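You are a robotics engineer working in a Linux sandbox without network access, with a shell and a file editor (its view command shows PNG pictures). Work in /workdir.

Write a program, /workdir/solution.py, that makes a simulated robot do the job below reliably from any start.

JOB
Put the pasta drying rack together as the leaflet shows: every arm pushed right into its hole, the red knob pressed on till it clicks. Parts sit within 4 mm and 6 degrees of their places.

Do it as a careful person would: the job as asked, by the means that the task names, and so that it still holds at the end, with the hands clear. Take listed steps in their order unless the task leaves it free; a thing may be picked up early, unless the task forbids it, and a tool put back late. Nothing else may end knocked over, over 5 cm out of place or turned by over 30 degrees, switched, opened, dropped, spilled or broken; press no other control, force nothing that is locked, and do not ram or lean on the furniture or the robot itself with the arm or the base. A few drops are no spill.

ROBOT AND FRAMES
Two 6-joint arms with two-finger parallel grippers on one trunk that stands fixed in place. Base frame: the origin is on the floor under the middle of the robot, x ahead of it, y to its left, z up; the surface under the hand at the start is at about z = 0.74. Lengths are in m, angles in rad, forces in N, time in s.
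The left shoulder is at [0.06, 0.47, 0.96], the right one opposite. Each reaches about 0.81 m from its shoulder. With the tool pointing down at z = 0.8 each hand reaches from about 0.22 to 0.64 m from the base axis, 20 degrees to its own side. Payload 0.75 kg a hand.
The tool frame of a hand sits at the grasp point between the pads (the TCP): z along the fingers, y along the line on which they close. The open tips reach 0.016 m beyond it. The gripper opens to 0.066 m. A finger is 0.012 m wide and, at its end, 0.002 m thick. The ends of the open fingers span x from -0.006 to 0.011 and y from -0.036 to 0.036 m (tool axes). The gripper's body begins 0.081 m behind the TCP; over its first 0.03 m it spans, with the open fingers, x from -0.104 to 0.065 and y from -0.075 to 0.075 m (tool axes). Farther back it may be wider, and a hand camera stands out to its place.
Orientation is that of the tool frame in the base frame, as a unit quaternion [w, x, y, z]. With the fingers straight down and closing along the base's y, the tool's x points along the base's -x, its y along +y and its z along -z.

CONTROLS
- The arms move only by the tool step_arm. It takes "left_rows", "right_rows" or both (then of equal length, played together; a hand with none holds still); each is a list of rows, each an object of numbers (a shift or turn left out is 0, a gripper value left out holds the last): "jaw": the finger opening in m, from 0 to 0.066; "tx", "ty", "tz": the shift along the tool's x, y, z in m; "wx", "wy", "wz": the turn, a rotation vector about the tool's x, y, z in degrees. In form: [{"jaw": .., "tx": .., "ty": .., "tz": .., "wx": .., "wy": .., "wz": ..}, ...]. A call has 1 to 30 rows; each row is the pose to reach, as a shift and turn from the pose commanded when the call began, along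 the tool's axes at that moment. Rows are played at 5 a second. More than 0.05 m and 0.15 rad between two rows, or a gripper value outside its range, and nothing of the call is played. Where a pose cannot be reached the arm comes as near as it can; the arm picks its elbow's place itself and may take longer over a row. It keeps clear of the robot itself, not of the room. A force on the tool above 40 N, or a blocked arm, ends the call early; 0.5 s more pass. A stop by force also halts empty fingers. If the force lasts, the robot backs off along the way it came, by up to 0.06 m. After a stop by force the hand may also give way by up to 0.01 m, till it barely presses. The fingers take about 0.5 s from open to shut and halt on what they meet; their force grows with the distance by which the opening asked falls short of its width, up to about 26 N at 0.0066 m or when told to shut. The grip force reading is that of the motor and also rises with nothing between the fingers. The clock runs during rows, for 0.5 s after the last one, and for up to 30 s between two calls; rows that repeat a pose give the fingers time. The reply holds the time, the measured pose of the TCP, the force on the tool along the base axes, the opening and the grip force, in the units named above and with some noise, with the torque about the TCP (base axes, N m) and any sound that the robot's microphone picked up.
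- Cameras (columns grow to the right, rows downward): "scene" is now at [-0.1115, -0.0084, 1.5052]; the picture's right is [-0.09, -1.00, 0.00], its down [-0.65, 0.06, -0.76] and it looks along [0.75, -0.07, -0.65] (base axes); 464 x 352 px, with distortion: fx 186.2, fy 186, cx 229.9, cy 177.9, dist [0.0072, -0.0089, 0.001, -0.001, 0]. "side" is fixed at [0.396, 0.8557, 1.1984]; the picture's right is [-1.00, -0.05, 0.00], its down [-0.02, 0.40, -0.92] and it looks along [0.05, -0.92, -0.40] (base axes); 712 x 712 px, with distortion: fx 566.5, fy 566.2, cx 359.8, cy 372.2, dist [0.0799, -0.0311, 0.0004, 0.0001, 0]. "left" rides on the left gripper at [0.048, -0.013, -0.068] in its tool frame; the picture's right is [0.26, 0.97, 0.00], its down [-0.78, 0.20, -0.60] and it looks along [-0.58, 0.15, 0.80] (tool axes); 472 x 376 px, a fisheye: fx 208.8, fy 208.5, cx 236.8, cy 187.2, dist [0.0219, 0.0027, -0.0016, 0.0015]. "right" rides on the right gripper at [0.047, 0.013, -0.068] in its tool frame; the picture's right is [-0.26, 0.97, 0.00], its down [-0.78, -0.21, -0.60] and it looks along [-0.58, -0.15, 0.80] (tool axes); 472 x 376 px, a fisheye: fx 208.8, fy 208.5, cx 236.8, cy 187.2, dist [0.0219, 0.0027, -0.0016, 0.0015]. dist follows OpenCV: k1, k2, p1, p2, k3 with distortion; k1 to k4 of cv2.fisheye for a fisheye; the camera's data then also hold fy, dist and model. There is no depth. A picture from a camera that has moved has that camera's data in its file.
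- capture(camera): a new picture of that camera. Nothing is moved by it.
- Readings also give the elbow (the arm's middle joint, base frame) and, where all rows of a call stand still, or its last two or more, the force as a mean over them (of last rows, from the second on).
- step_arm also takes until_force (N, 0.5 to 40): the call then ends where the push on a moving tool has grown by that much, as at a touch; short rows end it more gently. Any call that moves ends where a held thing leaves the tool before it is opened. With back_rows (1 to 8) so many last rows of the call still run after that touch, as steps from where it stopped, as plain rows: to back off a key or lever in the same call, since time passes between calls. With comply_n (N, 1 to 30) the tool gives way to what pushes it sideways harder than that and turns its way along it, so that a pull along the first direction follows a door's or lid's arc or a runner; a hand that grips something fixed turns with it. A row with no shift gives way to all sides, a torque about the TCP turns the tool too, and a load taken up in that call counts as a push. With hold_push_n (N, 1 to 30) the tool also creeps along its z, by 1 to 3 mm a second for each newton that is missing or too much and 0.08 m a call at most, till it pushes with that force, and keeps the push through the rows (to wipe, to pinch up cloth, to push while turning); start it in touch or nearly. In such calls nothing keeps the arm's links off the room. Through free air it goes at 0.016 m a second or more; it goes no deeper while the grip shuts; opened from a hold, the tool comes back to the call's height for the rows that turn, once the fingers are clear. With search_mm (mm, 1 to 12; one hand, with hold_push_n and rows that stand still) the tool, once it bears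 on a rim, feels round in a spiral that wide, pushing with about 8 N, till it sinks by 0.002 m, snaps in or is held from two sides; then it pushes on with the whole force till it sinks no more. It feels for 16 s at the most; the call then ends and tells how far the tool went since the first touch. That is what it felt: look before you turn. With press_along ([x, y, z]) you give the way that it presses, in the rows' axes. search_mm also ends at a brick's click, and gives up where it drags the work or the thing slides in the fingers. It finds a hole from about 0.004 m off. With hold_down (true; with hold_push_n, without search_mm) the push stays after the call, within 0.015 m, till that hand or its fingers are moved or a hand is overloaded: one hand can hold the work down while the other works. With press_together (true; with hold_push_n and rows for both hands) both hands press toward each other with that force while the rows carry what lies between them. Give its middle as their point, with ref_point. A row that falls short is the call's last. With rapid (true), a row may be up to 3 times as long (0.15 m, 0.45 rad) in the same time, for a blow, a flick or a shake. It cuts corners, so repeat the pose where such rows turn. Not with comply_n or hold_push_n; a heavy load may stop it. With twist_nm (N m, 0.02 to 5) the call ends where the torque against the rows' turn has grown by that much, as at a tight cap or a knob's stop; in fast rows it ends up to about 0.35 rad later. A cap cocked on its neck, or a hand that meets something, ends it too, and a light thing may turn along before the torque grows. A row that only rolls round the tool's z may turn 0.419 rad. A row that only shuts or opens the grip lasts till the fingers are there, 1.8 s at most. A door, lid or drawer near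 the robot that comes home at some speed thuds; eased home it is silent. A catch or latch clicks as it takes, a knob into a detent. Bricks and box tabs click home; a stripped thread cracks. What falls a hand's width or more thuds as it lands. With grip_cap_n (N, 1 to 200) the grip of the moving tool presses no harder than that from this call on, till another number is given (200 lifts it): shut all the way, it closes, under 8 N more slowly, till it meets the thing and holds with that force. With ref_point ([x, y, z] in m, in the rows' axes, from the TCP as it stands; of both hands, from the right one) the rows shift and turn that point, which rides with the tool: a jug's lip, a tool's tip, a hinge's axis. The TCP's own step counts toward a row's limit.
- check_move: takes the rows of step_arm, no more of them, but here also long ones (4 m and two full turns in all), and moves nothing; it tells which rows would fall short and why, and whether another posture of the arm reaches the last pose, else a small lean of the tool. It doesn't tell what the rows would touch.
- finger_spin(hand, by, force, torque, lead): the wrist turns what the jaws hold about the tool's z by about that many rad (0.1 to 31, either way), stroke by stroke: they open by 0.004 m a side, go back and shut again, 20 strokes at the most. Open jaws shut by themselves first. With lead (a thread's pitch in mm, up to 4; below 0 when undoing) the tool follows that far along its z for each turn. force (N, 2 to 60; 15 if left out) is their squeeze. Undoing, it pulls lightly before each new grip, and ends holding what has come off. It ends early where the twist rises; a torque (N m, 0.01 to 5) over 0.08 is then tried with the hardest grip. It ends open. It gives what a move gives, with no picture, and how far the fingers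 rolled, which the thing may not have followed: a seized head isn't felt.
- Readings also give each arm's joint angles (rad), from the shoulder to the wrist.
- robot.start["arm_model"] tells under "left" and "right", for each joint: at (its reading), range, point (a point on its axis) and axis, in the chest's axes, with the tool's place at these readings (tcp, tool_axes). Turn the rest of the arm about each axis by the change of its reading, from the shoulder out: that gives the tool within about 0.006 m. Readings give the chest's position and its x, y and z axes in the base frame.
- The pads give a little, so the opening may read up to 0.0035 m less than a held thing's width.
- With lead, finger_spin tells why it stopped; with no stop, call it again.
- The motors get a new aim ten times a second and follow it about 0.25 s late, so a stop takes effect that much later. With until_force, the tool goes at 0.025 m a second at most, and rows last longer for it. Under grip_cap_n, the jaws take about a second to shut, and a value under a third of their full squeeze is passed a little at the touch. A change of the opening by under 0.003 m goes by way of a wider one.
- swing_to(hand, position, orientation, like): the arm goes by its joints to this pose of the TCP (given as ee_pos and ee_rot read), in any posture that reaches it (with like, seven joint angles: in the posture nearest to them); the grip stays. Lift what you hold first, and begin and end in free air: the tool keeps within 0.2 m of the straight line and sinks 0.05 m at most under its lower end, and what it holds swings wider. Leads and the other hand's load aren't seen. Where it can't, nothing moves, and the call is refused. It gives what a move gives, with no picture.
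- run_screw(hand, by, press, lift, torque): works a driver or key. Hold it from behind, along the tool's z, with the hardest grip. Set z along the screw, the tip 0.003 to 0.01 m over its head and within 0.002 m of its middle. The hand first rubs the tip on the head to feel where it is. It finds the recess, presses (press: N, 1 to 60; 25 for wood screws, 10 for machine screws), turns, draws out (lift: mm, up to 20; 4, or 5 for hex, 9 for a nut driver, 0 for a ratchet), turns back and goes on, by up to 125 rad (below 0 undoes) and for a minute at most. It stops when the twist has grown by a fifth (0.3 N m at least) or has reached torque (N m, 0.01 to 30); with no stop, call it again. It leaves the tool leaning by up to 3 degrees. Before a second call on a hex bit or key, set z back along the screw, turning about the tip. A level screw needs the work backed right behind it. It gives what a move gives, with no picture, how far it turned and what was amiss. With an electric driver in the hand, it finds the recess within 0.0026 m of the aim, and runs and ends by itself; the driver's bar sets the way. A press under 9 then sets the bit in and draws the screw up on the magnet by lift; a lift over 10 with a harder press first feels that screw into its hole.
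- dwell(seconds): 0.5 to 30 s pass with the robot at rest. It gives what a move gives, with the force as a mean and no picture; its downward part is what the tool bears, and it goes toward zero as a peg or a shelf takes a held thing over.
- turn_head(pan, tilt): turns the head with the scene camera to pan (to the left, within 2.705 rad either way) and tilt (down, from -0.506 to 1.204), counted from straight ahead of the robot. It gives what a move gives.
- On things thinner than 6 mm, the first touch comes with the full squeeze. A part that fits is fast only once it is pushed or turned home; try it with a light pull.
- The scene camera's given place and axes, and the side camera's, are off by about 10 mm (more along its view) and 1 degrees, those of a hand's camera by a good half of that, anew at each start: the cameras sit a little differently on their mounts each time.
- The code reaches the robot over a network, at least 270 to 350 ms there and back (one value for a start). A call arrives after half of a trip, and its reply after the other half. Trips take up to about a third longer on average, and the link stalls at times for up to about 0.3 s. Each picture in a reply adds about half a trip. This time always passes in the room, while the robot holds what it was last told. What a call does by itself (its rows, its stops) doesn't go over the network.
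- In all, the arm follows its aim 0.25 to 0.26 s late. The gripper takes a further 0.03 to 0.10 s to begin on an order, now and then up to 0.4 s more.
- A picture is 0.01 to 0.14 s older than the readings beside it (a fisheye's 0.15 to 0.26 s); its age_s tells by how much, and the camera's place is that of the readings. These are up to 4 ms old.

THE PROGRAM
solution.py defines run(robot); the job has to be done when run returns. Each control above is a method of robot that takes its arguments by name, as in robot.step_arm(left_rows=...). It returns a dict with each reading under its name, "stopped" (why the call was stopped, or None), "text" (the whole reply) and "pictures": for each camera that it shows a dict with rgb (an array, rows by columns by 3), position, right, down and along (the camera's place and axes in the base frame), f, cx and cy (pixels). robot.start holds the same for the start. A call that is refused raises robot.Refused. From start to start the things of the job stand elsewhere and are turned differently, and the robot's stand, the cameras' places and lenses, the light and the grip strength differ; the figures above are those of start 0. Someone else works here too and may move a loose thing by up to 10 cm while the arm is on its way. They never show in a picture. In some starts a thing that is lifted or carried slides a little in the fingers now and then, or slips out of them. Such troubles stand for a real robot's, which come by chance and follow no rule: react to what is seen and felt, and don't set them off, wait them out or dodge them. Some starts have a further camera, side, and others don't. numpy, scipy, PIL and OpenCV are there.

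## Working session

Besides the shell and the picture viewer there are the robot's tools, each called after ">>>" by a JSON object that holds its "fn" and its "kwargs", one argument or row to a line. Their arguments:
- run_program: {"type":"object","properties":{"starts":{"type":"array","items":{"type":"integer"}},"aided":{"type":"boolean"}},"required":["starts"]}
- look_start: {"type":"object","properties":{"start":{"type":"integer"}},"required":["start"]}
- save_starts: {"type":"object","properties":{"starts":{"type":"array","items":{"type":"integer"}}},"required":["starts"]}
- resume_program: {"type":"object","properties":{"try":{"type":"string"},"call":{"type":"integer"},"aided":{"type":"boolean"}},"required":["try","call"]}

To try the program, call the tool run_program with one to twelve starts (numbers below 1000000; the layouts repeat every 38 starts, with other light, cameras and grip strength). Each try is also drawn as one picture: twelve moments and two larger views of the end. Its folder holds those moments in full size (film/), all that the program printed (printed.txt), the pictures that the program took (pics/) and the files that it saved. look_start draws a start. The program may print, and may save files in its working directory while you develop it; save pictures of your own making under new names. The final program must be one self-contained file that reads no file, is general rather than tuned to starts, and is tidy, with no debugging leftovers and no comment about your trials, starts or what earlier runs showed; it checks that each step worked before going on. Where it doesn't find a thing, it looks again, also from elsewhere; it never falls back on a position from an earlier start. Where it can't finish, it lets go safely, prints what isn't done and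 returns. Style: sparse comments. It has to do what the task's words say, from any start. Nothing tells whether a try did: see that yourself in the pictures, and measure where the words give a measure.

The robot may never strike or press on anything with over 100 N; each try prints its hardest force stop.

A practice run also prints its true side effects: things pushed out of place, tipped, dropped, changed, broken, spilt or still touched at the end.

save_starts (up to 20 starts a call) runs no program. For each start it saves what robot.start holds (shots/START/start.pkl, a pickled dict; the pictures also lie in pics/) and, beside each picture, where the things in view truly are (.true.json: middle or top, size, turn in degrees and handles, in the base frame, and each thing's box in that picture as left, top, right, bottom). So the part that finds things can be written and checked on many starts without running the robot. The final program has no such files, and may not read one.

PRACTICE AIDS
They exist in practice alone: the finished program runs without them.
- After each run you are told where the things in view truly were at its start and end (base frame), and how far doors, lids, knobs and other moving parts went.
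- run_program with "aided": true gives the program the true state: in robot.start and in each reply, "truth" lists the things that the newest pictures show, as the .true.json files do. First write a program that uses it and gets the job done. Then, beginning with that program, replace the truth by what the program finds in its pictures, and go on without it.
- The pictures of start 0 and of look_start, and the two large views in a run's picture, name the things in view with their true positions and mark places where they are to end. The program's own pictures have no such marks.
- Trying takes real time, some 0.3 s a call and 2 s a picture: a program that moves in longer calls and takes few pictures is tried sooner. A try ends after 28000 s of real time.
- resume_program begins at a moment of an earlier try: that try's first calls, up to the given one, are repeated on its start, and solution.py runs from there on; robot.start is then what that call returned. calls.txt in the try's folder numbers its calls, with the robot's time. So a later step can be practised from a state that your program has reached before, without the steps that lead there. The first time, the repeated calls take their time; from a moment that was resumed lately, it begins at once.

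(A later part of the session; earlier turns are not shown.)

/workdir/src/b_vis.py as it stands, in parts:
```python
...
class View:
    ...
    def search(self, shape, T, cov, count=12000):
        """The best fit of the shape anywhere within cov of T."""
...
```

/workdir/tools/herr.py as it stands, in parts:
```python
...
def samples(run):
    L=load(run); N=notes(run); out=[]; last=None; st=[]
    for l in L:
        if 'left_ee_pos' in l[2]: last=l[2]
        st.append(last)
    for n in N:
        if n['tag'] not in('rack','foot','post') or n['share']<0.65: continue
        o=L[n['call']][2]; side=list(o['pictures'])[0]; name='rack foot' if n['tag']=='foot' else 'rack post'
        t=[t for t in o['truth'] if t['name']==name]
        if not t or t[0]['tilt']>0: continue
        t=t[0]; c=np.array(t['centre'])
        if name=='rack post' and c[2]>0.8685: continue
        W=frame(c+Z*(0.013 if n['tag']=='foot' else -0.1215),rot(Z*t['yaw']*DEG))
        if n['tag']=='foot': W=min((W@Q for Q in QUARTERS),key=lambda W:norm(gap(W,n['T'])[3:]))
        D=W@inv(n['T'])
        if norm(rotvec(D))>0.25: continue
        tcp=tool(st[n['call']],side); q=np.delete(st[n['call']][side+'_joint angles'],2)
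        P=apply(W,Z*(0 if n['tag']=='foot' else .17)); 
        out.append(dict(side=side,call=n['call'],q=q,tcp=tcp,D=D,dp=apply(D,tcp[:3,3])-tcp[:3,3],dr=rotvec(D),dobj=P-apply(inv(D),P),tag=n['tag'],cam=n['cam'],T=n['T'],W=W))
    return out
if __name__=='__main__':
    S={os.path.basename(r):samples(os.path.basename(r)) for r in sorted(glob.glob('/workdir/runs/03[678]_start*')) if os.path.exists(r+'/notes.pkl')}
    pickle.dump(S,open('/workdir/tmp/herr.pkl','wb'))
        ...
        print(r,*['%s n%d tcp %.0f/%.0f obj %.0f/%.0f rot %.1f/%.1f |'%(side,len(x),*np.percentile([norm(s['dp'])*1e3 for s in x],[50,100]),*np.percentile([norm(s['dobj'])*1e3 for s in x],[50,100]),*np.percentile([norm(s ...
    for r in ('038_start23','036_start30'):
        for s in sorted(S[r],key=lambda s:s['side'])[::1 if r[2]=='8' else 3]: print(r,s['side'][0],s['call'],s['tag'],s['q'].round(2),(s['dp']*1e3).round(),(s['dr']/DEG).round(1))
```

>>> {"fn": "run_program", "kwargs": {
  "starts": [1,2,3,13,16,21,23,25,29,31],
  "aided": true
}}

```text
start 1: the program ran to its end; ended at 342 s after 238 calls; force stops 0; side effects: none; picture: runs/039_start1/film.png
truly, at the start (base frame, m): rack foot middle [0.599, -0.067, 0.753], turned 26.0 degrees; rack post middle [0.58, 0.3, 0.874], turned -107.0 degrees; drying arm middle [0.333, 0.178, 0.77], turned -71.0 degrees; drying arm middle [0.351, -0.37, 0.77], turned -90.0 degrees; drying arm middle [0.379, 0.194, 0.77], turned -71.0 degrees; drying arm middle [0.399, -0.37, 0.77], turned -90.0 degrees; drying arm middle [0.424, 0.209, 0.77], turned -71.0 degrees; drying arm middle [0.447, -0.37, 0.77], turned -90.0 degrees; drying arm middle [0.469, 0.225, 0.77], turned -71.0 degrees; drying arm middle [0.495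, -0.37, 0.77], turned -90.0 degrees; top knob middle [0.65, -0.32, 0.761], turned 125.0 degrees; drying board middle [0.475, -0.37, 0.754], turned -90.0 degrees; drying board middle [0.452, 0.219, 0.756], turned -71.0 degrees
truly, at the end (base frame, m): rack foot middle [0.466, -0.03, 0.753], turned 40.0 degrees; rack post middle [0.466, -0.03, 0.867], turned -50.0 degrees; drying arm middle [0.333, 0.178, 0.77], turned -71.0 degrees; drying arm middle [0.351, -0.37, 0.77], turned -90.0 degrees; drying arm middle [0.473, 0.035, 0.865], turned 84.0 degrees; drying arm middle [0.399, -0.37, 0.77], turned -90.0 degrees; drying arm middle [0.424, 0.209, 0.77], turned -71.0 degrees; drying arm middle [0.447, -0.37, 0.77], turned -90.0 degrees; drying arm middle [0.469, 0.225, 0.77], turned -71.0 degrees; drying arm middle [0.507, -0.082, 0.848], turned 129.0 degrees; top knob middle [0.65, -0.32, 0.761], turned 125.0 degrees; drying board middle [0.452, 0.219, 0.756], turned -71.0 degrees; pasta rack leaflet middle [0.851, -0.079, 0.873], turned -83.0 degrees; drying board middle [0.475, -0.37, 0.754], turned -90.0 degrees

start 2: the program ran to its end; ended at 357 s after 250 calls; force stops 1, the hardest at 40 N; side effects: none; picture: runs/039_start2/film.png
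truly, at the start (base frame, m): rack foot middle [0.388, 0.034, 0.753], turned -103.0 degrees; rack post middle [0.661, 0.045, 0.862], turned 81.0 degrees; drying arm middle [0.315, 0.308, 0.77], turned -86.0 degrees; drying arm middle [0.343, -0.256, 0.77], turned -87.0 degrees; drying arm middle [0.363, 0.312, 0.77], turned -86.0 degrees; drying arm middle [0.391, -0.254, 0.77], turned -87.0 degrees; drying arm middle [0.411, 0.315, 0.77], turned -86.0 degrees; drying arm middle [0.439, -0.251, 0.77], turned -87.0 degrees; drying arm middle [0.459, 0.319, 0.77], turned -86.0 degrees; drying arm middle [0.487, -0.249, 0.77], turned -87.0 degrees; top knob middle [0.658, -0.237, 0.761], turned 89.0 degrees; drying board middle [0.441, 0.318, 0.756], turned -86.0 degrees; drying board middle [0.467, -0.25, 0.754], turned -87.0 degrees
truly, at the end (base frame, m): rack foot middle [0.432, -0.003, 0.753], turned -56.0 degrees; rack post middle [0.432, -0.003, 0.867], turned 124.0 degrees; drying arm middle [0.396, 0.053, 0.848], turned 123.0 degrees; drying arm middle [0.421, -0.068, 0.865], turned 81.0 degrees; drying arm middle [0.363, 0.312, 0.77], turned -86.0 degrees; drying arm middle [0.391, -0.254, 0.77], turned -87.0 degrees; drying arm middle [0.411, 0.315, 0.77], turned -86.0 degrees; drying arm middle [0.439, -0.251, 0.77], turned -87.0 degrees; drying arm middle [0.458, 0.319, 0.77], turned -86.0 degrees; drying arm middle [0.487, -0.249, 0.77], turned -87.0 degrees; top knob middle [0.658, -0.237, 0.761], turned 89.0 degrees; drying board middle [0.467, -0.25, 0.754], turned -87.0 degrees; drying board middle [0.44, 0.318, 0.756], turned -86.0 degrees; pasta rack leaflet middle [0.851, 0.005, 0.873], turned -88.0 degrees

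start 3: the program ran to its end; ended at 278 s after 190 calls; force stops 0; side effects: none; picture: runs/039_start3/film.png
truly, at the start (base frame, m): rack foot middle [0.547, 0.104, 0.753], turned 2.0 degrees; rack post middle [0.427, 0.226, 0.862], turned -167.0 degrees; drying arm middle [0.469, 0.308, 0.77], turned -87.0 degrees; drying arm middle [0.479, -0.259, 0.77], turned -93.0 degrees; drying arm middle [0.517, 0.311, 0.77], turned -87.0 degrees; drying arm middle [0.527, -0.261, 0.77], turned -93.0 degrees; drying arm middle [0.565, 0.314, 0.77], turned -87.0 degrees; drying arm middle [0.575, -0.264, 0.77], turned -93.0 degrees; drying arm middle [0.613, 0.317, 0.77], turned -87.0 degrees; drying arm middle [0.623, -0.266, 0.77], turned -93.0 degrees; top knob middle [0.73, -0.298, 0.773], turned 30.0 degrees; drying board middle [0.595, 0.316, 0.756], turned -87.0 degrees; drying board middle [0.603, -0.265, 0.754], turned -93.0 degrees
truly, at the end (base frame, m): rack foot middle [0.547, 0.104, 0.753], turned 2.0 degrees; rack post middle [0.427, 0.226, 0.862], turned -167.0 degrees; drying arm middle [0.469, 0.308, 0.77], turned -87.0 degrees; drying arm middle [0.479, -0.259, 0.77], turned -93.0 degrees; drying arm middle [0.517, 0.311, 0.77], turned -87.0 degrees; drying arm middle [0.527, -0.261, 0.77], turned -93.0 degrees; drying arm middle [0.565, 0.314, 0.77], turned -87.0 degrees; drying arm middle [0.575, -0.264, 0.77], turned -93.0 degrees; drying arm middle [0.613, 0.317, 0.77], turned -87.0 degrees; drying arm middle [0.623, -0.266, 0.77], turned -93.0 degrees; top knob middle [0.73, -0.298, 0.773], turned 30.0 degrees
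CRASH Unseen("the foot wasn't seen often enough")

start 13: the program ran to its end; ended at 341 s after 246 calls; force stops 0; side effects: none; picture: runs/039_start13/film.png
truly, at the start (base frame, m): rack foot middle [0.393, -0.024, 0.753], turned -31.0 degrees; rack post middle [0.665, 0.286, 0.862], turned 45.0 degrees; drying arm middle [0.325, 0.347, 0.77], turned -99.0 degrees; drying arm middle [0.334, -0.249, 0.77], turned -93.0 degrees; drying arm middle [0.372, 0.339, 0.77], turned -99.0 degrees; drying arm middle [0.381, -0.252, 0.77], turned -93.0 degrees; drying arm middle [0.42, 0.331, 0.77], turned -99.0 degrees; drying arm middle [0.429, -0.254, 0.77], turned -93.0 degrees; drying arm middle [0.467, 0.323, 0.77], turned -99.0 degrees; drying arm middle [0.477, -0.257, 0.77], turned -93.0 degrees; top knob middle [0.579, -0.309, 0.773], turned 151.0 degrees; drying board middle [0.449, 0.326, 0.756], turned -99.0 degrees; drying board middle [0.457, -0.256, 0.754], turned -93.0 degrees
truly, at the end (base frame, m): rack foot middle [0.458, -0.016, 0.753], turned 36.0 degrees; rack post middle [0.458, -0.016, 0.867], turned 126.0 degrees; drying arm middle [0.323, 0.347, 0.77], turned -99.0 degrees; drying arm middle [0.449, -0.081, 0.865], turned 82.0 degrees; drying arm middle [0.371, 0.339, 0.77], turned -99.0 degrees; drying arm middle [0.383, -0.251, 0.77], turned -93.0 degrees; drying arm middle [0.418, 0.331, 0.77], turned -100.0 degrees; drying arm middle [0.431, -0.254, 0.77], turned -93.0 degrees; drying arm middle [0.419, 0.038, 0.848], turned 126.0 degrees; drying arm middle [0.479, -0.257, 0.77], turned -93.0 degrees; top knob middle [0.581, -0.309, 0.773], turned 151.0 degrees; drying board middle [0.459, -0.256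, 0.754], turned -93.0 degrees; drying board middle [0.447, 0.327, 0.756], turned -99.0 degrees; pasta rack leaflet middle [0.845, 0.043, 0.873], turned -91.0 degrees

start 16: the program ran to its end; ended at 291 s after 213 calls; force stops 0; side effects: none; picture: runs/039_start16/film.png
truly, at the start (base frame, m): rack foot middle [0.571, 0.067, 0.753], turned -16.0 degrees; rack post middle [0.365, 0.076, 0.862], turned -67.0 degrees; drying arm middle [0.352, 0.333, 0.77], turned -97.0 degrees; drying arm middle [0.337, -0.251, 0.77], turned -92.0 degrees; drying arm middle [0.4, 0.327, 0.77], turned -97.0 degrees; drying arm middle [0.385, -0.252, 0.77], turned -92.0 degrees; drying arm middle [0.447, 0.32, 0.77], turned -97.0 degrees; drying arm middle [0.433, -0.254, 0.77], turned -92.0 degrees; drying arm middle [0.495, 0.314, 0.77], turned -97.0 degrees; drying arm middle [0.481, -0.255, 0.77], turned -92.0 degrees; top knob middle [0.657, -0.296, 0.761], turned 121.0 degrees; drying board middle [0.477, 0.317, 0.756], turned -97.0 degrees; drying board middle [0.461, -0.254, 0.754], turned -92.0 degrees
truly, at the end (base frame, m): rack foot middle [0.489, -0.02, 0.753], turned 57.0 degrees; rack post middle [0.489, -0.02, 0.867], turned -33.0 degrees; drying arm middle [0.352, 0.333, 0.77], turned -97.0 degrees; drying arm middle [0.546, -0.055, 0.848], turned 149.0 degrees; drying arm middle [0.4, 0.327, 0.77], turned -97.0 degrees; drying arm middle [0.387, -0.252, 0.77], turned -92.0 degrees; drying arm middle [0.447, 0.32, 0.77], turned -97.0 degrees; drying arm middle [0.434, -0.254, 0.77], turned -92.0 degrees; drying arm middle [0.477, 0.045, 0.865], turned 101.0 degrees; drying arm middle [0.482, -0.255, 0.77], turned -92.0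 degrees; top knob middle [0.657, -0.296, 0.761], turned 121.0 degrees; drying board middle [0.463, -0.254, 0.754], turned -91.0 degrees; drying board middle [0.477, 0.317, 0.756], turned -97.0 degrees; pasta rack leaflet middle [0.848, 0.035, 0.873], turned -91.0 degrees

start 21: the program ran to its end; ended at 337 s after 241 calls; force stops 1, the hardest at 40 N; side effects: none; picture: runs/039_start21/film.png
truly, at the start (base frame, m): rack foot middle [0.49, 0.041, 0.753], turned 132.0 degrees; rack post middle [0.778, 0.252, 0.862], turned 8.0 degrees; drying arm middle [0.441, 0.308, 0.77], turned -85.0 degrees; drying arm middle [0.451, -0.27, 0.77], turned -90.0 degrees; drying arm middle [0.488, 0.312, 0.77], turned -85.0 degrees; drying arm middle [0.499, -0.27, 0.77], turned -90.0 degrees; drying arm middle [0.536, 0.316, 0.77], turned -85.0 degrees; drying arm middle [0.547, -0.27, 0.77], turned -90.0 degrees; drying arm middle [0.584, 0.321, 0.77], turned -85.0 degrees; drying arm middle [0.595, -0.27, 0.77], turned -90.0 degrees; top knob middle [0.739, -0.27, 0.761], turned -88.0 degrees; drying board middle [0.566, 0.319, 0.756], turned -85.0 degrees; drying board middle [0.575, -0.27, 0.754], turned -90.0 degrees
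truly, at the end (base frame, m): rack foot middle [0.445, 0.016, 0.753], turned 149.0 degrees; rack post middle [0.445, 0.016, 0.867], turned -31.0 degrees; drying arm middle [0.43, 0.08, 0.865], turned 103.0 degrees; drying arm middle [0.5, -0.02, 0.848], turned 147.0 degrees; drying arm middle [0.488, 0.312, 0.77], turned -85.0 degrees; drying arm middle [0.499, -0.27, 0.77], turned -90.0 degrees; drying arm middle [0.536, 0.316, 0.77], turned -85.0 degrees; drying arm middle [0.547, -0.27, 0.77], turned -90.0 degrees; drying arm middle [0.584, 0.321, 0.77], turned -85.0 degrees; drying arm middle [0.595, -0.27, 0.77], turned -90.0 degrees; top knob middle [0.739, -0.27, 0.761], turned -88.0 degrees; drying board middle [0.566, 0.319, 0.756], turned -85.0 degrees; drying board middle [0.575, -0.27, 0.754], turned -90.0 degrees

start 23: the program ran to its end; ended at 422 s after 284 calls; force stops 1, the hardest at 40 N; side effects: none; picture: runs/039_start23/film.png
truly, at the start (base frame, m): rack foot middle [0.415, -0.066, 0.753], turned 38.0 degrees; rack post middle [0.656, -0.019, 0.862], turned -149.0 degrees; drying arm middle [0.311, 0.21, 0.77], turned -85.0 degrees; drying arm middle [0.372, -0.377, 0.77], turned -85.0 degrees; drying arm middle [0.359, 0.215, 0.77], turned -85.0 degrees; drying arm middle [0.42, -0.373, 0.77], turned -85.0 degrees; drying arm middle [0.407, 0.219, 0.77], turned -85.0 degrees; drying arm middle [0.468, -0.369, 0.77], turned -85.0 degrees; drying arm middle [0.455, 0.224, 0.77], turned -85.0 degrees; drying arm middle [0.515, -0.365, 0.77], turned -85.0 degrees; top knob middle [0.591, -0.293, 0.773], turned -100.0 degrees; drying board middle [0.437, 0.222, 0.756], turned -85.0 degrees
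truly, at the end (base frame, m): rack foot middle [0.453, -0.024, 0.753], turned 131.0 degrees; rack post middle [0.453, -0.024, 0.867], turned -49.0 degrees; drying arm middle [0.459, 0.042, 0.865], turned 86.0 degrees; drying arm middle [0.372, -0.377, 0.77], turned -85.0 degrees; drying arm middle [0.359, 0.215, 0.77], turned -85.0 degrees; drying arm middle [0.42, -0.373, 0.77], turned -85.0 degrees; drying arm middle [0.407, 0.22, 0.77], turned -85.0 degrees; drying arm middle [0.498, -0.074, 0.848], turned -48.0 degrees; drying arm middle [0.455, 0.224, 0.77], turned -85.0 degrees; drying arm middle [0.515, -0.365, 0.77], turned -85.0 degrees; top knob middle [0.591, -0.293, 0.773], turned -100.0 degrees; drying board middle [0.437, 0.222, 0.756], turned -85.0 degrees; pasta rack leaflet middle [0.844, -0.056, 0.873], turned -92.0 degrees; drying board middle [0.495, -0.367, 0.754], turned -85.0 degrees

start 25: the program ran to its end; ended at 337 s after 245 calls; force stops 0; side effects: none; picture: runs/039_start25/film.png
truly, at the start (base frame, m): rack foot middle [0.589, 0.064, 0.753], turned -166.0 degrees; rack post middle [0.309, 0.078, 0.862], turned 120.0 degrees; drying arm middle [0.358, 0.276, 0.77], turned -88.0 degrees; drying arm middle [0.338, -0.298, 0.77], turned -96.0 degrees; drying arm middle [0.406, 0.278, 0.77], turned -88.0 degrees; drying arm middle [0.386, -0.303, 0.77], turned -96.0 degrees; drying arm middle [0.454, 0.279, 0.77], turned -88.0 degrees; drying arm middle [0.434, -0.307, 0.77], turned -96.0 degrees; drying arm middle [0.502, 0.281, 0.77], turned -88.0 degrees; drying arm middle [0.481, -0.312, 0.77], turned -96.0 degrees; top knob middle [0.707, -0.278, 0.758], turned -84.0 degrees; drying board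 middle [0.461, -0.31, 0.754], turned -96.0 degrees; drying board middle [0.484, 0.28, 0.756], turned -88.0 degrees
truly, at the end (base frame, m): rack foot middle [0.476, -0.008, 0.753], turned -143.0 degrees; rack post middle [0.476, -0.008, 0.867], turned 127.0 degrees; drying arm middle [0.437, 0.045, 0.848], turned 127.0 degrees; drying arm middle [0.468, -0.074, 0.865], turned 83.0 degrees; drying arm middle [0.406, 0.278, 0.77], turned -88.0 degrees; drying arm middle [0.386, -0.303, 0.77], turned -96.0 degrees; drying arm middle [0.454, 0.279, 0.77], turned -88.0 degrees; drying arm middle [0.434, -0.307, 0.77], turned -96.0 degrees; drying arm middle [0.502, 0.281, 0.77], turned -88.0 degrees; drying arm middle [0.481, -0.312, 0.77], turned -96.0 degrees; top knob middle [0.707, -0.278, 0.758], turned -84.0 degrees; drying board middle [0.461, -0.31, 0.754], turned -96.0 degrees; drying board middle [0.484, 0.28, 0.756], turned -88.0 degrees; pasta rack leaflet middle [0.849, -0.035, 0.873], turned -94.0 degrees

start 29: the program ran to its end; ended at 322 s after 219 calls; force stops 0; side effects: none; picture: runs/039_start29/film.png
truly, at the start (base frame, m): rack foot middle [0.399, -0.036, 0.753], turned 67.0 degrees; rack post middle [0.273, 0.133, 0.862], turned -137.0 degrees; drying arm middle [0.308, 0.274, 0.77], turned -89.0 degrees; drying arm middle [0.301, -0.32, 0.77], turned -90.0 degrees; drying arm middle [0.356, 0.275, 0.77], turned -89.0 degrees; drying arm middle [0.349, -0.32, 0.77], turned -90.0 degrees; drying arm middle [0.404, 0.276, 0.77], turned -89.0 degrees; drying arm middle [0.397, -0.32, 0.77], turned -90.0 degrees; drying arm middle [0.452, 0.277, 0.77], turned -89.0 degrees; drying arm middle [0.445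, -0.32, 0.77], turned -90.0 degrees; top knob middle [0.554, -0.26, 0.773], turned -56.0 degrees; drying board middle [0.434, 0.277, 0.756], turned -89.0 degrees; drying board middle [0.425, -0.32, 0.754], turned -90.0 degrees
truly, at the end (base frame, m): rack foot middle [0.446, -0.015, 0.753], turned 131.0 degrees; rack post middle [0.446, -0.015, 0.867], turned -49.0 degrees; drying arm middle [0.449, 0.051, 0.865], turned 88.0 degrees; drying arm middle [0.491, -0.063, 0.848], turned 133.0 degrees; drying arm middle [0.356, 0.275, 0.77], turned -89.0 degrees; drying arm middle [0.349, -0.32, 0.77], turned -90.0 degrees; drying arm middle [0.404, 0.276, 0.77], turned -89.0 degrees; drying arm middle [0.397, -0.32, 0.77], turned -90.0 degrees; drying arm middle [0.452, 0.277, 0.77], turned -89.0 degrees; drying arm middle [0.445, -0.32, 0.77], turned -90.0 degrees; top knob middle [0.554, -0.26, 0.773], turned -56.0 degrees; drying board middle [0.434, 0.277, 0.756], turned -89.0 degrees; pasta rack leaflet middle [0.795, -0.013, 0.873], turned -82.0 degrees; drying board middle [0.425, -0.32, 0.754], turned -90.0 degrees

start 31: the program ran to its end; ended at 342 s after 252 calls; force stops 0; side effects: none; picture: runs/039_start31/film.png
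truly, at the start (base frame, m): rack foot middle [0.359, 0.084, 0.753], turned 66.0 degrees; rack post middle [0.541, 0.228, 0.862], turned 101.0 degrees; drying arm middle [0.297, 0.365, 0.77], turned -86.0 degrees; drying arm middle [0.277, -0.209, 0.77], turned -93.0 degrees; drying arm middle [0.345, 0.368, 0.77], turned -86.0 degrees; drying arm middle [0.325, -0.212, 0.77], turned -93.0 degrees; drying arm middle [0.392, 0.371, 0.77], turned -86.0 degrees; drying arm middle [0.373, -0.215, 0.77], turned -93.0 degrees; drying arm middle [0.44, 0.374, 0.77], turned -86.0 degrees; drying arm middle [0.421, -0.217, 0.77], turned -93.0 degrees; top knob middle [0.545, -0.197, 0.773], turned -114.0 degrees; drying board middle [0.422, 0.373, 0.756], turned -86.0 degrees; drying board middle [0.401, -0.216, 0.754], turned -93.0 degrees
truly, at the end (base frame, m): rack foot middle [0.457, 0.008, 0.753], turned 107.0 degrees; rack post middle [0.457, 0.008, 0.867], turned 107.0 degrees; drying arm middle [0.439, 0.072, 0.848], turned 105.0 degrees; drying arm middle [0.427, -0.051, 0.865], turned 63.0 degrees; drying arm middle [0.344, 0.368, 0.77], turned -86.0 degrees; drying arm middle [0.323, -0.212, 0.77], turned -93.0 degrees; drying arm middle [0.392, 0.371, 0.77], turned -86.0 degrees; drying arm middle [0.372, -0.215, 0.77], turned -93.0 degrees; drying arm middle [0.44, 0.374, 0.77], turned -86.0 degrees; drying arm middle [0.419, -0.218, 0.77], turned -93.0 degrees; top knob middle [0.639, -0.198, 0.758], turned -84.0 degrees; drying board middle [0.401, -0.217, 0.754], turned -93.0 degrees; pasta rack leaflet middle [0.802, 0.058, 0.873], turned -96.0 degrees; drying board middle [0.422, 0.373, 0.756], turned -86.0 degrees
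```

```bash
cd /workdir; cat > tools/sm.py <<'EOF'
import sys,glob,re
pat=re.compile(sys.argv[2] if len(sys.argv)>2 else 'TROUBLE|NOTE|REFUSED|END|Error|MOVED top')
w=int(sys.argv[3]) if len(sys.argv)>3 else 200
for d in sorted(glob.glob(f'/workdir/runs/{sys.argv[1]}*'),key=lambda s:int(s.split('start')[-1])):
    print('==',d.split('/')[-1])
    for l in open(d+'/dev.txt'):
        if pat.search(l): print(re.sub(r' +',' ',l.rstrip().replace('[([','').replace(', 0)]','').replace('array','').replace('(the readings are from after the stop); the commanded pose is now the measured one',''))[:w])
EOF
python tools/sm.py 039 'TROUBLE|NOTE|REFUSED|Error|MOVED top|errors|misfit|place|gauge' 230; sed -i "s/03\[678\]_start/'+sys.argv[1]+'_start/; s/    for r in ('038_start23','036_start30'):/    for r in sys.argv[2:]:/" tools/herr.py; sed -i "s/if n\['tag'\] not in/if n['call']<45 or n['tag'] not in/" tools/herr.py; python tools/herr.py 039
```

```text
== 039_start1
 31 misfit max 1.6 rms 0.61
 31 errors [([-1.7, -0.1, 0.1, 1.9, 0.2, -0.6]), ([-1.1, -0.3, -0.1, 2.3, -1.5, -1.3])] [0.0117 0.0189 0. ]
 32 place [ 0.46 -0.01 0.766]
 162 gauge 0 28.3 {0: 28.6}
 163 gauge 0 28.3 {0: 28.6}
 237 gauge 1 30.7 {0: 28.8, 1: 29.6}
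 238 gauge 1 29.3 {0: 28.8, 1: 29.6}
== 039_start2
 38 misfit max 2.9 rms 0.84
 38 errors [([-2.5, -0.3, -0.1, 2.7, 1. , 1.4]), ([-3.2, -0.6, 0.1, 6.3, 0.6, -5.8])] [ 0.0211 -0.0152 0. ]
 39 place [0.45 0. 0.766]
 69 NOTE swing_to ['stopped (left hand): the force on the tool passed its limit at 40 N ']
 70 TROUBLE Trouble('the left arm was stopped on its way: stopped (left hand): the force on the tool passed its limit at 40 N ') [('set_post', 1410), ('bring', 1349), ('travel', 861)]
 173 gauge 0 33.3 {0: 29.3}
 174 gauge 0 25.4 {0: 29.3}
 249 gauge 1 27.8 {0: 28.4, 1: 29.1}
 250 gauge 1 31.6 {0: 28.4, 1: 29.1}
== 039_start3
 35 TROUBLE Unseen("the foot wasn't seen often enough") [('g', 1613), ('register', 1171)]
 66 TROUBLE Unseen("the foot wasn't seen often enough") [('g', 1613), ('register', 1171)]
 97 TROUBLE Unseen("the foot wasn't seen often enough") [('g', 1613), ('register', 1171)]
 128 TROUBLE Unseen("the foot wasn't seen often enough") [('g', 1613), ('register', 1171)]
 159 TROUBLE Unseen("the foot wasn't seen often enough") [('g', 1613), ('register', 1171)]
== 039_start13
 39 misfit max 2.2 rms 0.53
 39 errors [([ 0.4, -0.3, -0.1, -2.7, 1.7, -0.8]), ([-0.9, -0.4, -0. , 1.5, 0.8, 4.4])] [-0.0019 0.0021 0. ]
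 40 place [0.46 0. 0.766]
 168 gauge 0 31.9 {0: 28.5}
 169 gauge 0 29.5 {0: 28.5}
 245 gauge 1 27.8 {0: 28.4, 1: 29.4}
 246 gauge 1 28.6 {0: 28.4, 1: 29.4}
== 039_start16
 34 misfit max 1.6 rms 0.47
 34 errors [([ 0.2, -0.2, -0. , -2.2, 0.3, -0.9]), ([-0.3, -0.2, -0.2, 0.2, -0.2, -2.6])] [0.0141 0.0055 0. ]
 35 place [ 0.47 -0.02 0.766]
 139 gauge 0 30.3 {0: 29.3}
 140 gauge 0 29.2 {0: 29.3}
 212 gauge 1 32.4 {0: 28.1, 1: 28.9}
 213 gauge 1 28.2 {0: 28.1, 1: 28.9}
== 039_start21
 35 misfit max 1.4 rms 0.46
 35 errors [([ 0.1, -0.1, -0.7, -0.4, -1.4, 0.5]), ([ 0.9, -0. , -0. , -3.8, -1.9, 0.3])] [0.0056 0.0088 0. ]
 36 place [0.45 0. 0.766]
 65 NOTE swing_to ['stopped (left hand): the force on the tool passed its limit at 40 N ']
 66 TROUBLE Trouble('the left arm was stopped on its way: stopped (left hand): the force on the tool passed its limit at 40 N ') [('set_post', 1410), ('bring', 1349), ('travel', 861)]
 167 gauge 0 30.0 {0: 29.4}
 168 gauge 0 28.1 {0: 29.4}
 240 gauge 1 32.6 {0: 29.3, 1: 29.3}
 241 gauge 1 28.0 {0: 29.3, 1: 29.3}
== 039_start23
 35 misfit max 1.7 rms 0.56
 35 errors [([-2. , -0.2, -0.2, 1.5, 0.4, -1. ]), ([ 1.4, -0. , -0.2, -3.6, -3.1, 1.7])] [-0.0042 0.0092 0. ]
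 36 place [0.46 0. 0.766]
 49 TROUBLE Trouble('the post is out of reach') [('set_post', 1409), ('fetch_any', 1318)]
 56 TROUBLE Trouble('the post is out of reach') [('set_post', 1409), ('fetch_any', 1318)]
 66 TROUBLE Trouble('the post is out of reach') [('set_post', 1409), ('fetch_any', 1319), ('fetch', 1302)]
 77 TROUBLE Trouble('the post is out of reach') [('set_post', 1409), ('fetch_any', 1319), ('fetch', 1302)]
 101 NOTE swing_to ['stopped (right hand): the force on the tool passed its limit at 40 N ']
 102 TROUBLE Trouble('the right arm was stopped on its way: stopped (right hand): the force on the tool passed its limit at 40 N ') [('set_post', 1410), ('bring', 1349), ('travel', 861)]
 206 gauge 0 28.2 {0: 28.4}
 207 gauge 0 29.5 {0: 28.4}
 283 gauge 1 30.1 {0: 27.7, 1: 28.7}
 284 gauge 1 29.1 {0: 27.7, 1: 28.7}
== 039_start25
 34 misfit max 1.7 rms 0.38
 34 errors [([-0.3, -0.1, 0.1, -0.5, 0.9, -2.6]), ([ 0.2, -0.2, -0.1, -1. , -0.2, -3.5])] [0.008 0.0088 0. ]
 35 place [0.46 0. 0.766]
 165 gauge 0 28.7 {0: 28.3}
 166 gauge 0 28.7 {0: 28.3}
 244 gauge 1 32.0 {0: 29.2, 1: 28.5}
 245 gauge 1 28.9 {0: 29.2, 1: 28.5}
== 039_start29
 47 misfit max 2.1 rms 0.67
 47 errors [([ 1.2, 0. , -0.2, -3.1, -1.8, -0.5]), ([-2.8, -0.5, -0.2, 4.1, 3.3, -0.5])] [-0.0335 0.0014 0. ]
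 48 place [0.46 0. 0.766]
 147 gauge 0 30.3 {0: 29.6}
 148 gauge 0 30.1 {0: 29.6}
 218 gauge 1 26.2 {0: 29.2, 1: 28.9}
 219 gauge 1 28.5 {0: 29.2, 1: 28.9}
== 039_start31
 36 misfit max 2.0 rms 0.56
 36 errors [([-1.7, -0.2, -0.1, 0.8, 2.7, -1. ]), ([ 0. , -0.3, -0. , -1.2, 0.4, 1.1])] [-0.0072 0.0128 0. ]
 37 place [0.46 0.02 0.766]
 178 gauge 0 25.4 {0: 28.8}
 179 gauge 0 26.8 {0: 28.8}
 218 MOVED top knob [ 0.545 -0.197 0.773] [ 0.639 -0.198 0.758] 103
 251 gauge 1 27.8 {0: 28.5, 1: 28.8}
 252 gauge 1 28.3 {0: 28.5, 1: 28.8}
039_start1 left n3 tcp 7/8 obj 7/7 rot 1.2/1.8 | right n14 tcp 8/10 obj 8/10 rot 0.9/1.3 |
039_start13 left n10 tcp 6/10 obj 6/9 rot 1.0/1.9 | right n9 tcp 3/4 obj 3/4 rot 1.3/2.2 |
039_start16 left n6 tcp 6/8 obj 5/6 rot 1.1/1.9 | right n9 tcp 3/6 obj 3/6 rot 0.9/1.4 |
039_start2 left n9 tcp 12/17 obj 13/17 rot 1.1/2.5 | right n10 tcp 8/10 obj 9/10 rot 0.7/1.6 |
039_start21 left n10 tcp 9/21 obj 9/11 rot 0.9/8.1 | right n10 tcp 9/10 obj 9/9 rot 0.6/1.1 |
039_start23 left n8 tcp 14/15 obj 14/19 rot 0.8/2.0 | right n14 tcp 12/13 obj 12/14 rot 0.6/1.5 |
039_start25 left n10 tcp 3/4 obj 3/4 rot 0.7/1.2 | right n5 tcp 3/4 obj 3/4 rot 0.7/0.9 |
039_start29 left n8 tcp 7/9 obj 8/12 rot 1.5/3.7 | right n9 tcp 5/7 obj 5/7 rot 1.2/1.7 |
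039_start3 left n25 tcp 5/13 obj 13/18 rot 4.0/4.3 | right n10 tcp 8/10 obj 14/17 rot 3.0/3.2 |
039_start31 left n10 tcp 8/12 obj 8/11 rot 1.4/2.0 | right n10 tcp 4/6 obj 4/6 rot 0.6/1.7 |
```

```bash
cd /workdir; ls; wc -l src/*.py exp/*.py; cat build.sh
```

```text
__pycache__
build.sh
exp
pics
runs
shots
solution.py
src
start0
tmp
tools
    98 src/a_geo.py
   215 src/b_vis.py
   141 src/c_shapes.py
    77 src/c_tones.py
   153 src/d_arm.py
   239 src/e_rig.py
   165 src/f_joint.py
   478 src/g_job.py
     2 src/z_run.py
   114 exp/base.py
    91 exp/dev.py
    24 exp/e1.py
    35 exp/e10.py
    34 exp/e11.py
    42 exp/e12.py
    13 exp/e13.py
    17 exp/e14.py
    29 exp/e15.py
    35 exp/e16.py
    20 exp/e17.py
    17 exp/e18.py
    24 exp/e19.py
    27 exp/e2.py
    15 exp/e20.py
    37 exp/e21.py
     8 exp/e22.py
    16 exp/e3.py
    12 exp/e4.py
    14 exp/e5.py
    13 exp/e6.py
    27 exp/e7.py
    24 exp/e8.py
    19 exp/e9.py
     0 exp/full.py
    38 exp/jam.py
     3 exp/short.py
  2316 total
#!/bin/sh
# usage: build.sh [experiment]
if [ -n "$1" ]; then cat src/[a-y]_*.py exp/dev.py exp/$1.py > solution.py; else cat src/*.py > solution.py; fi
python -m py_compile solution.py
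```

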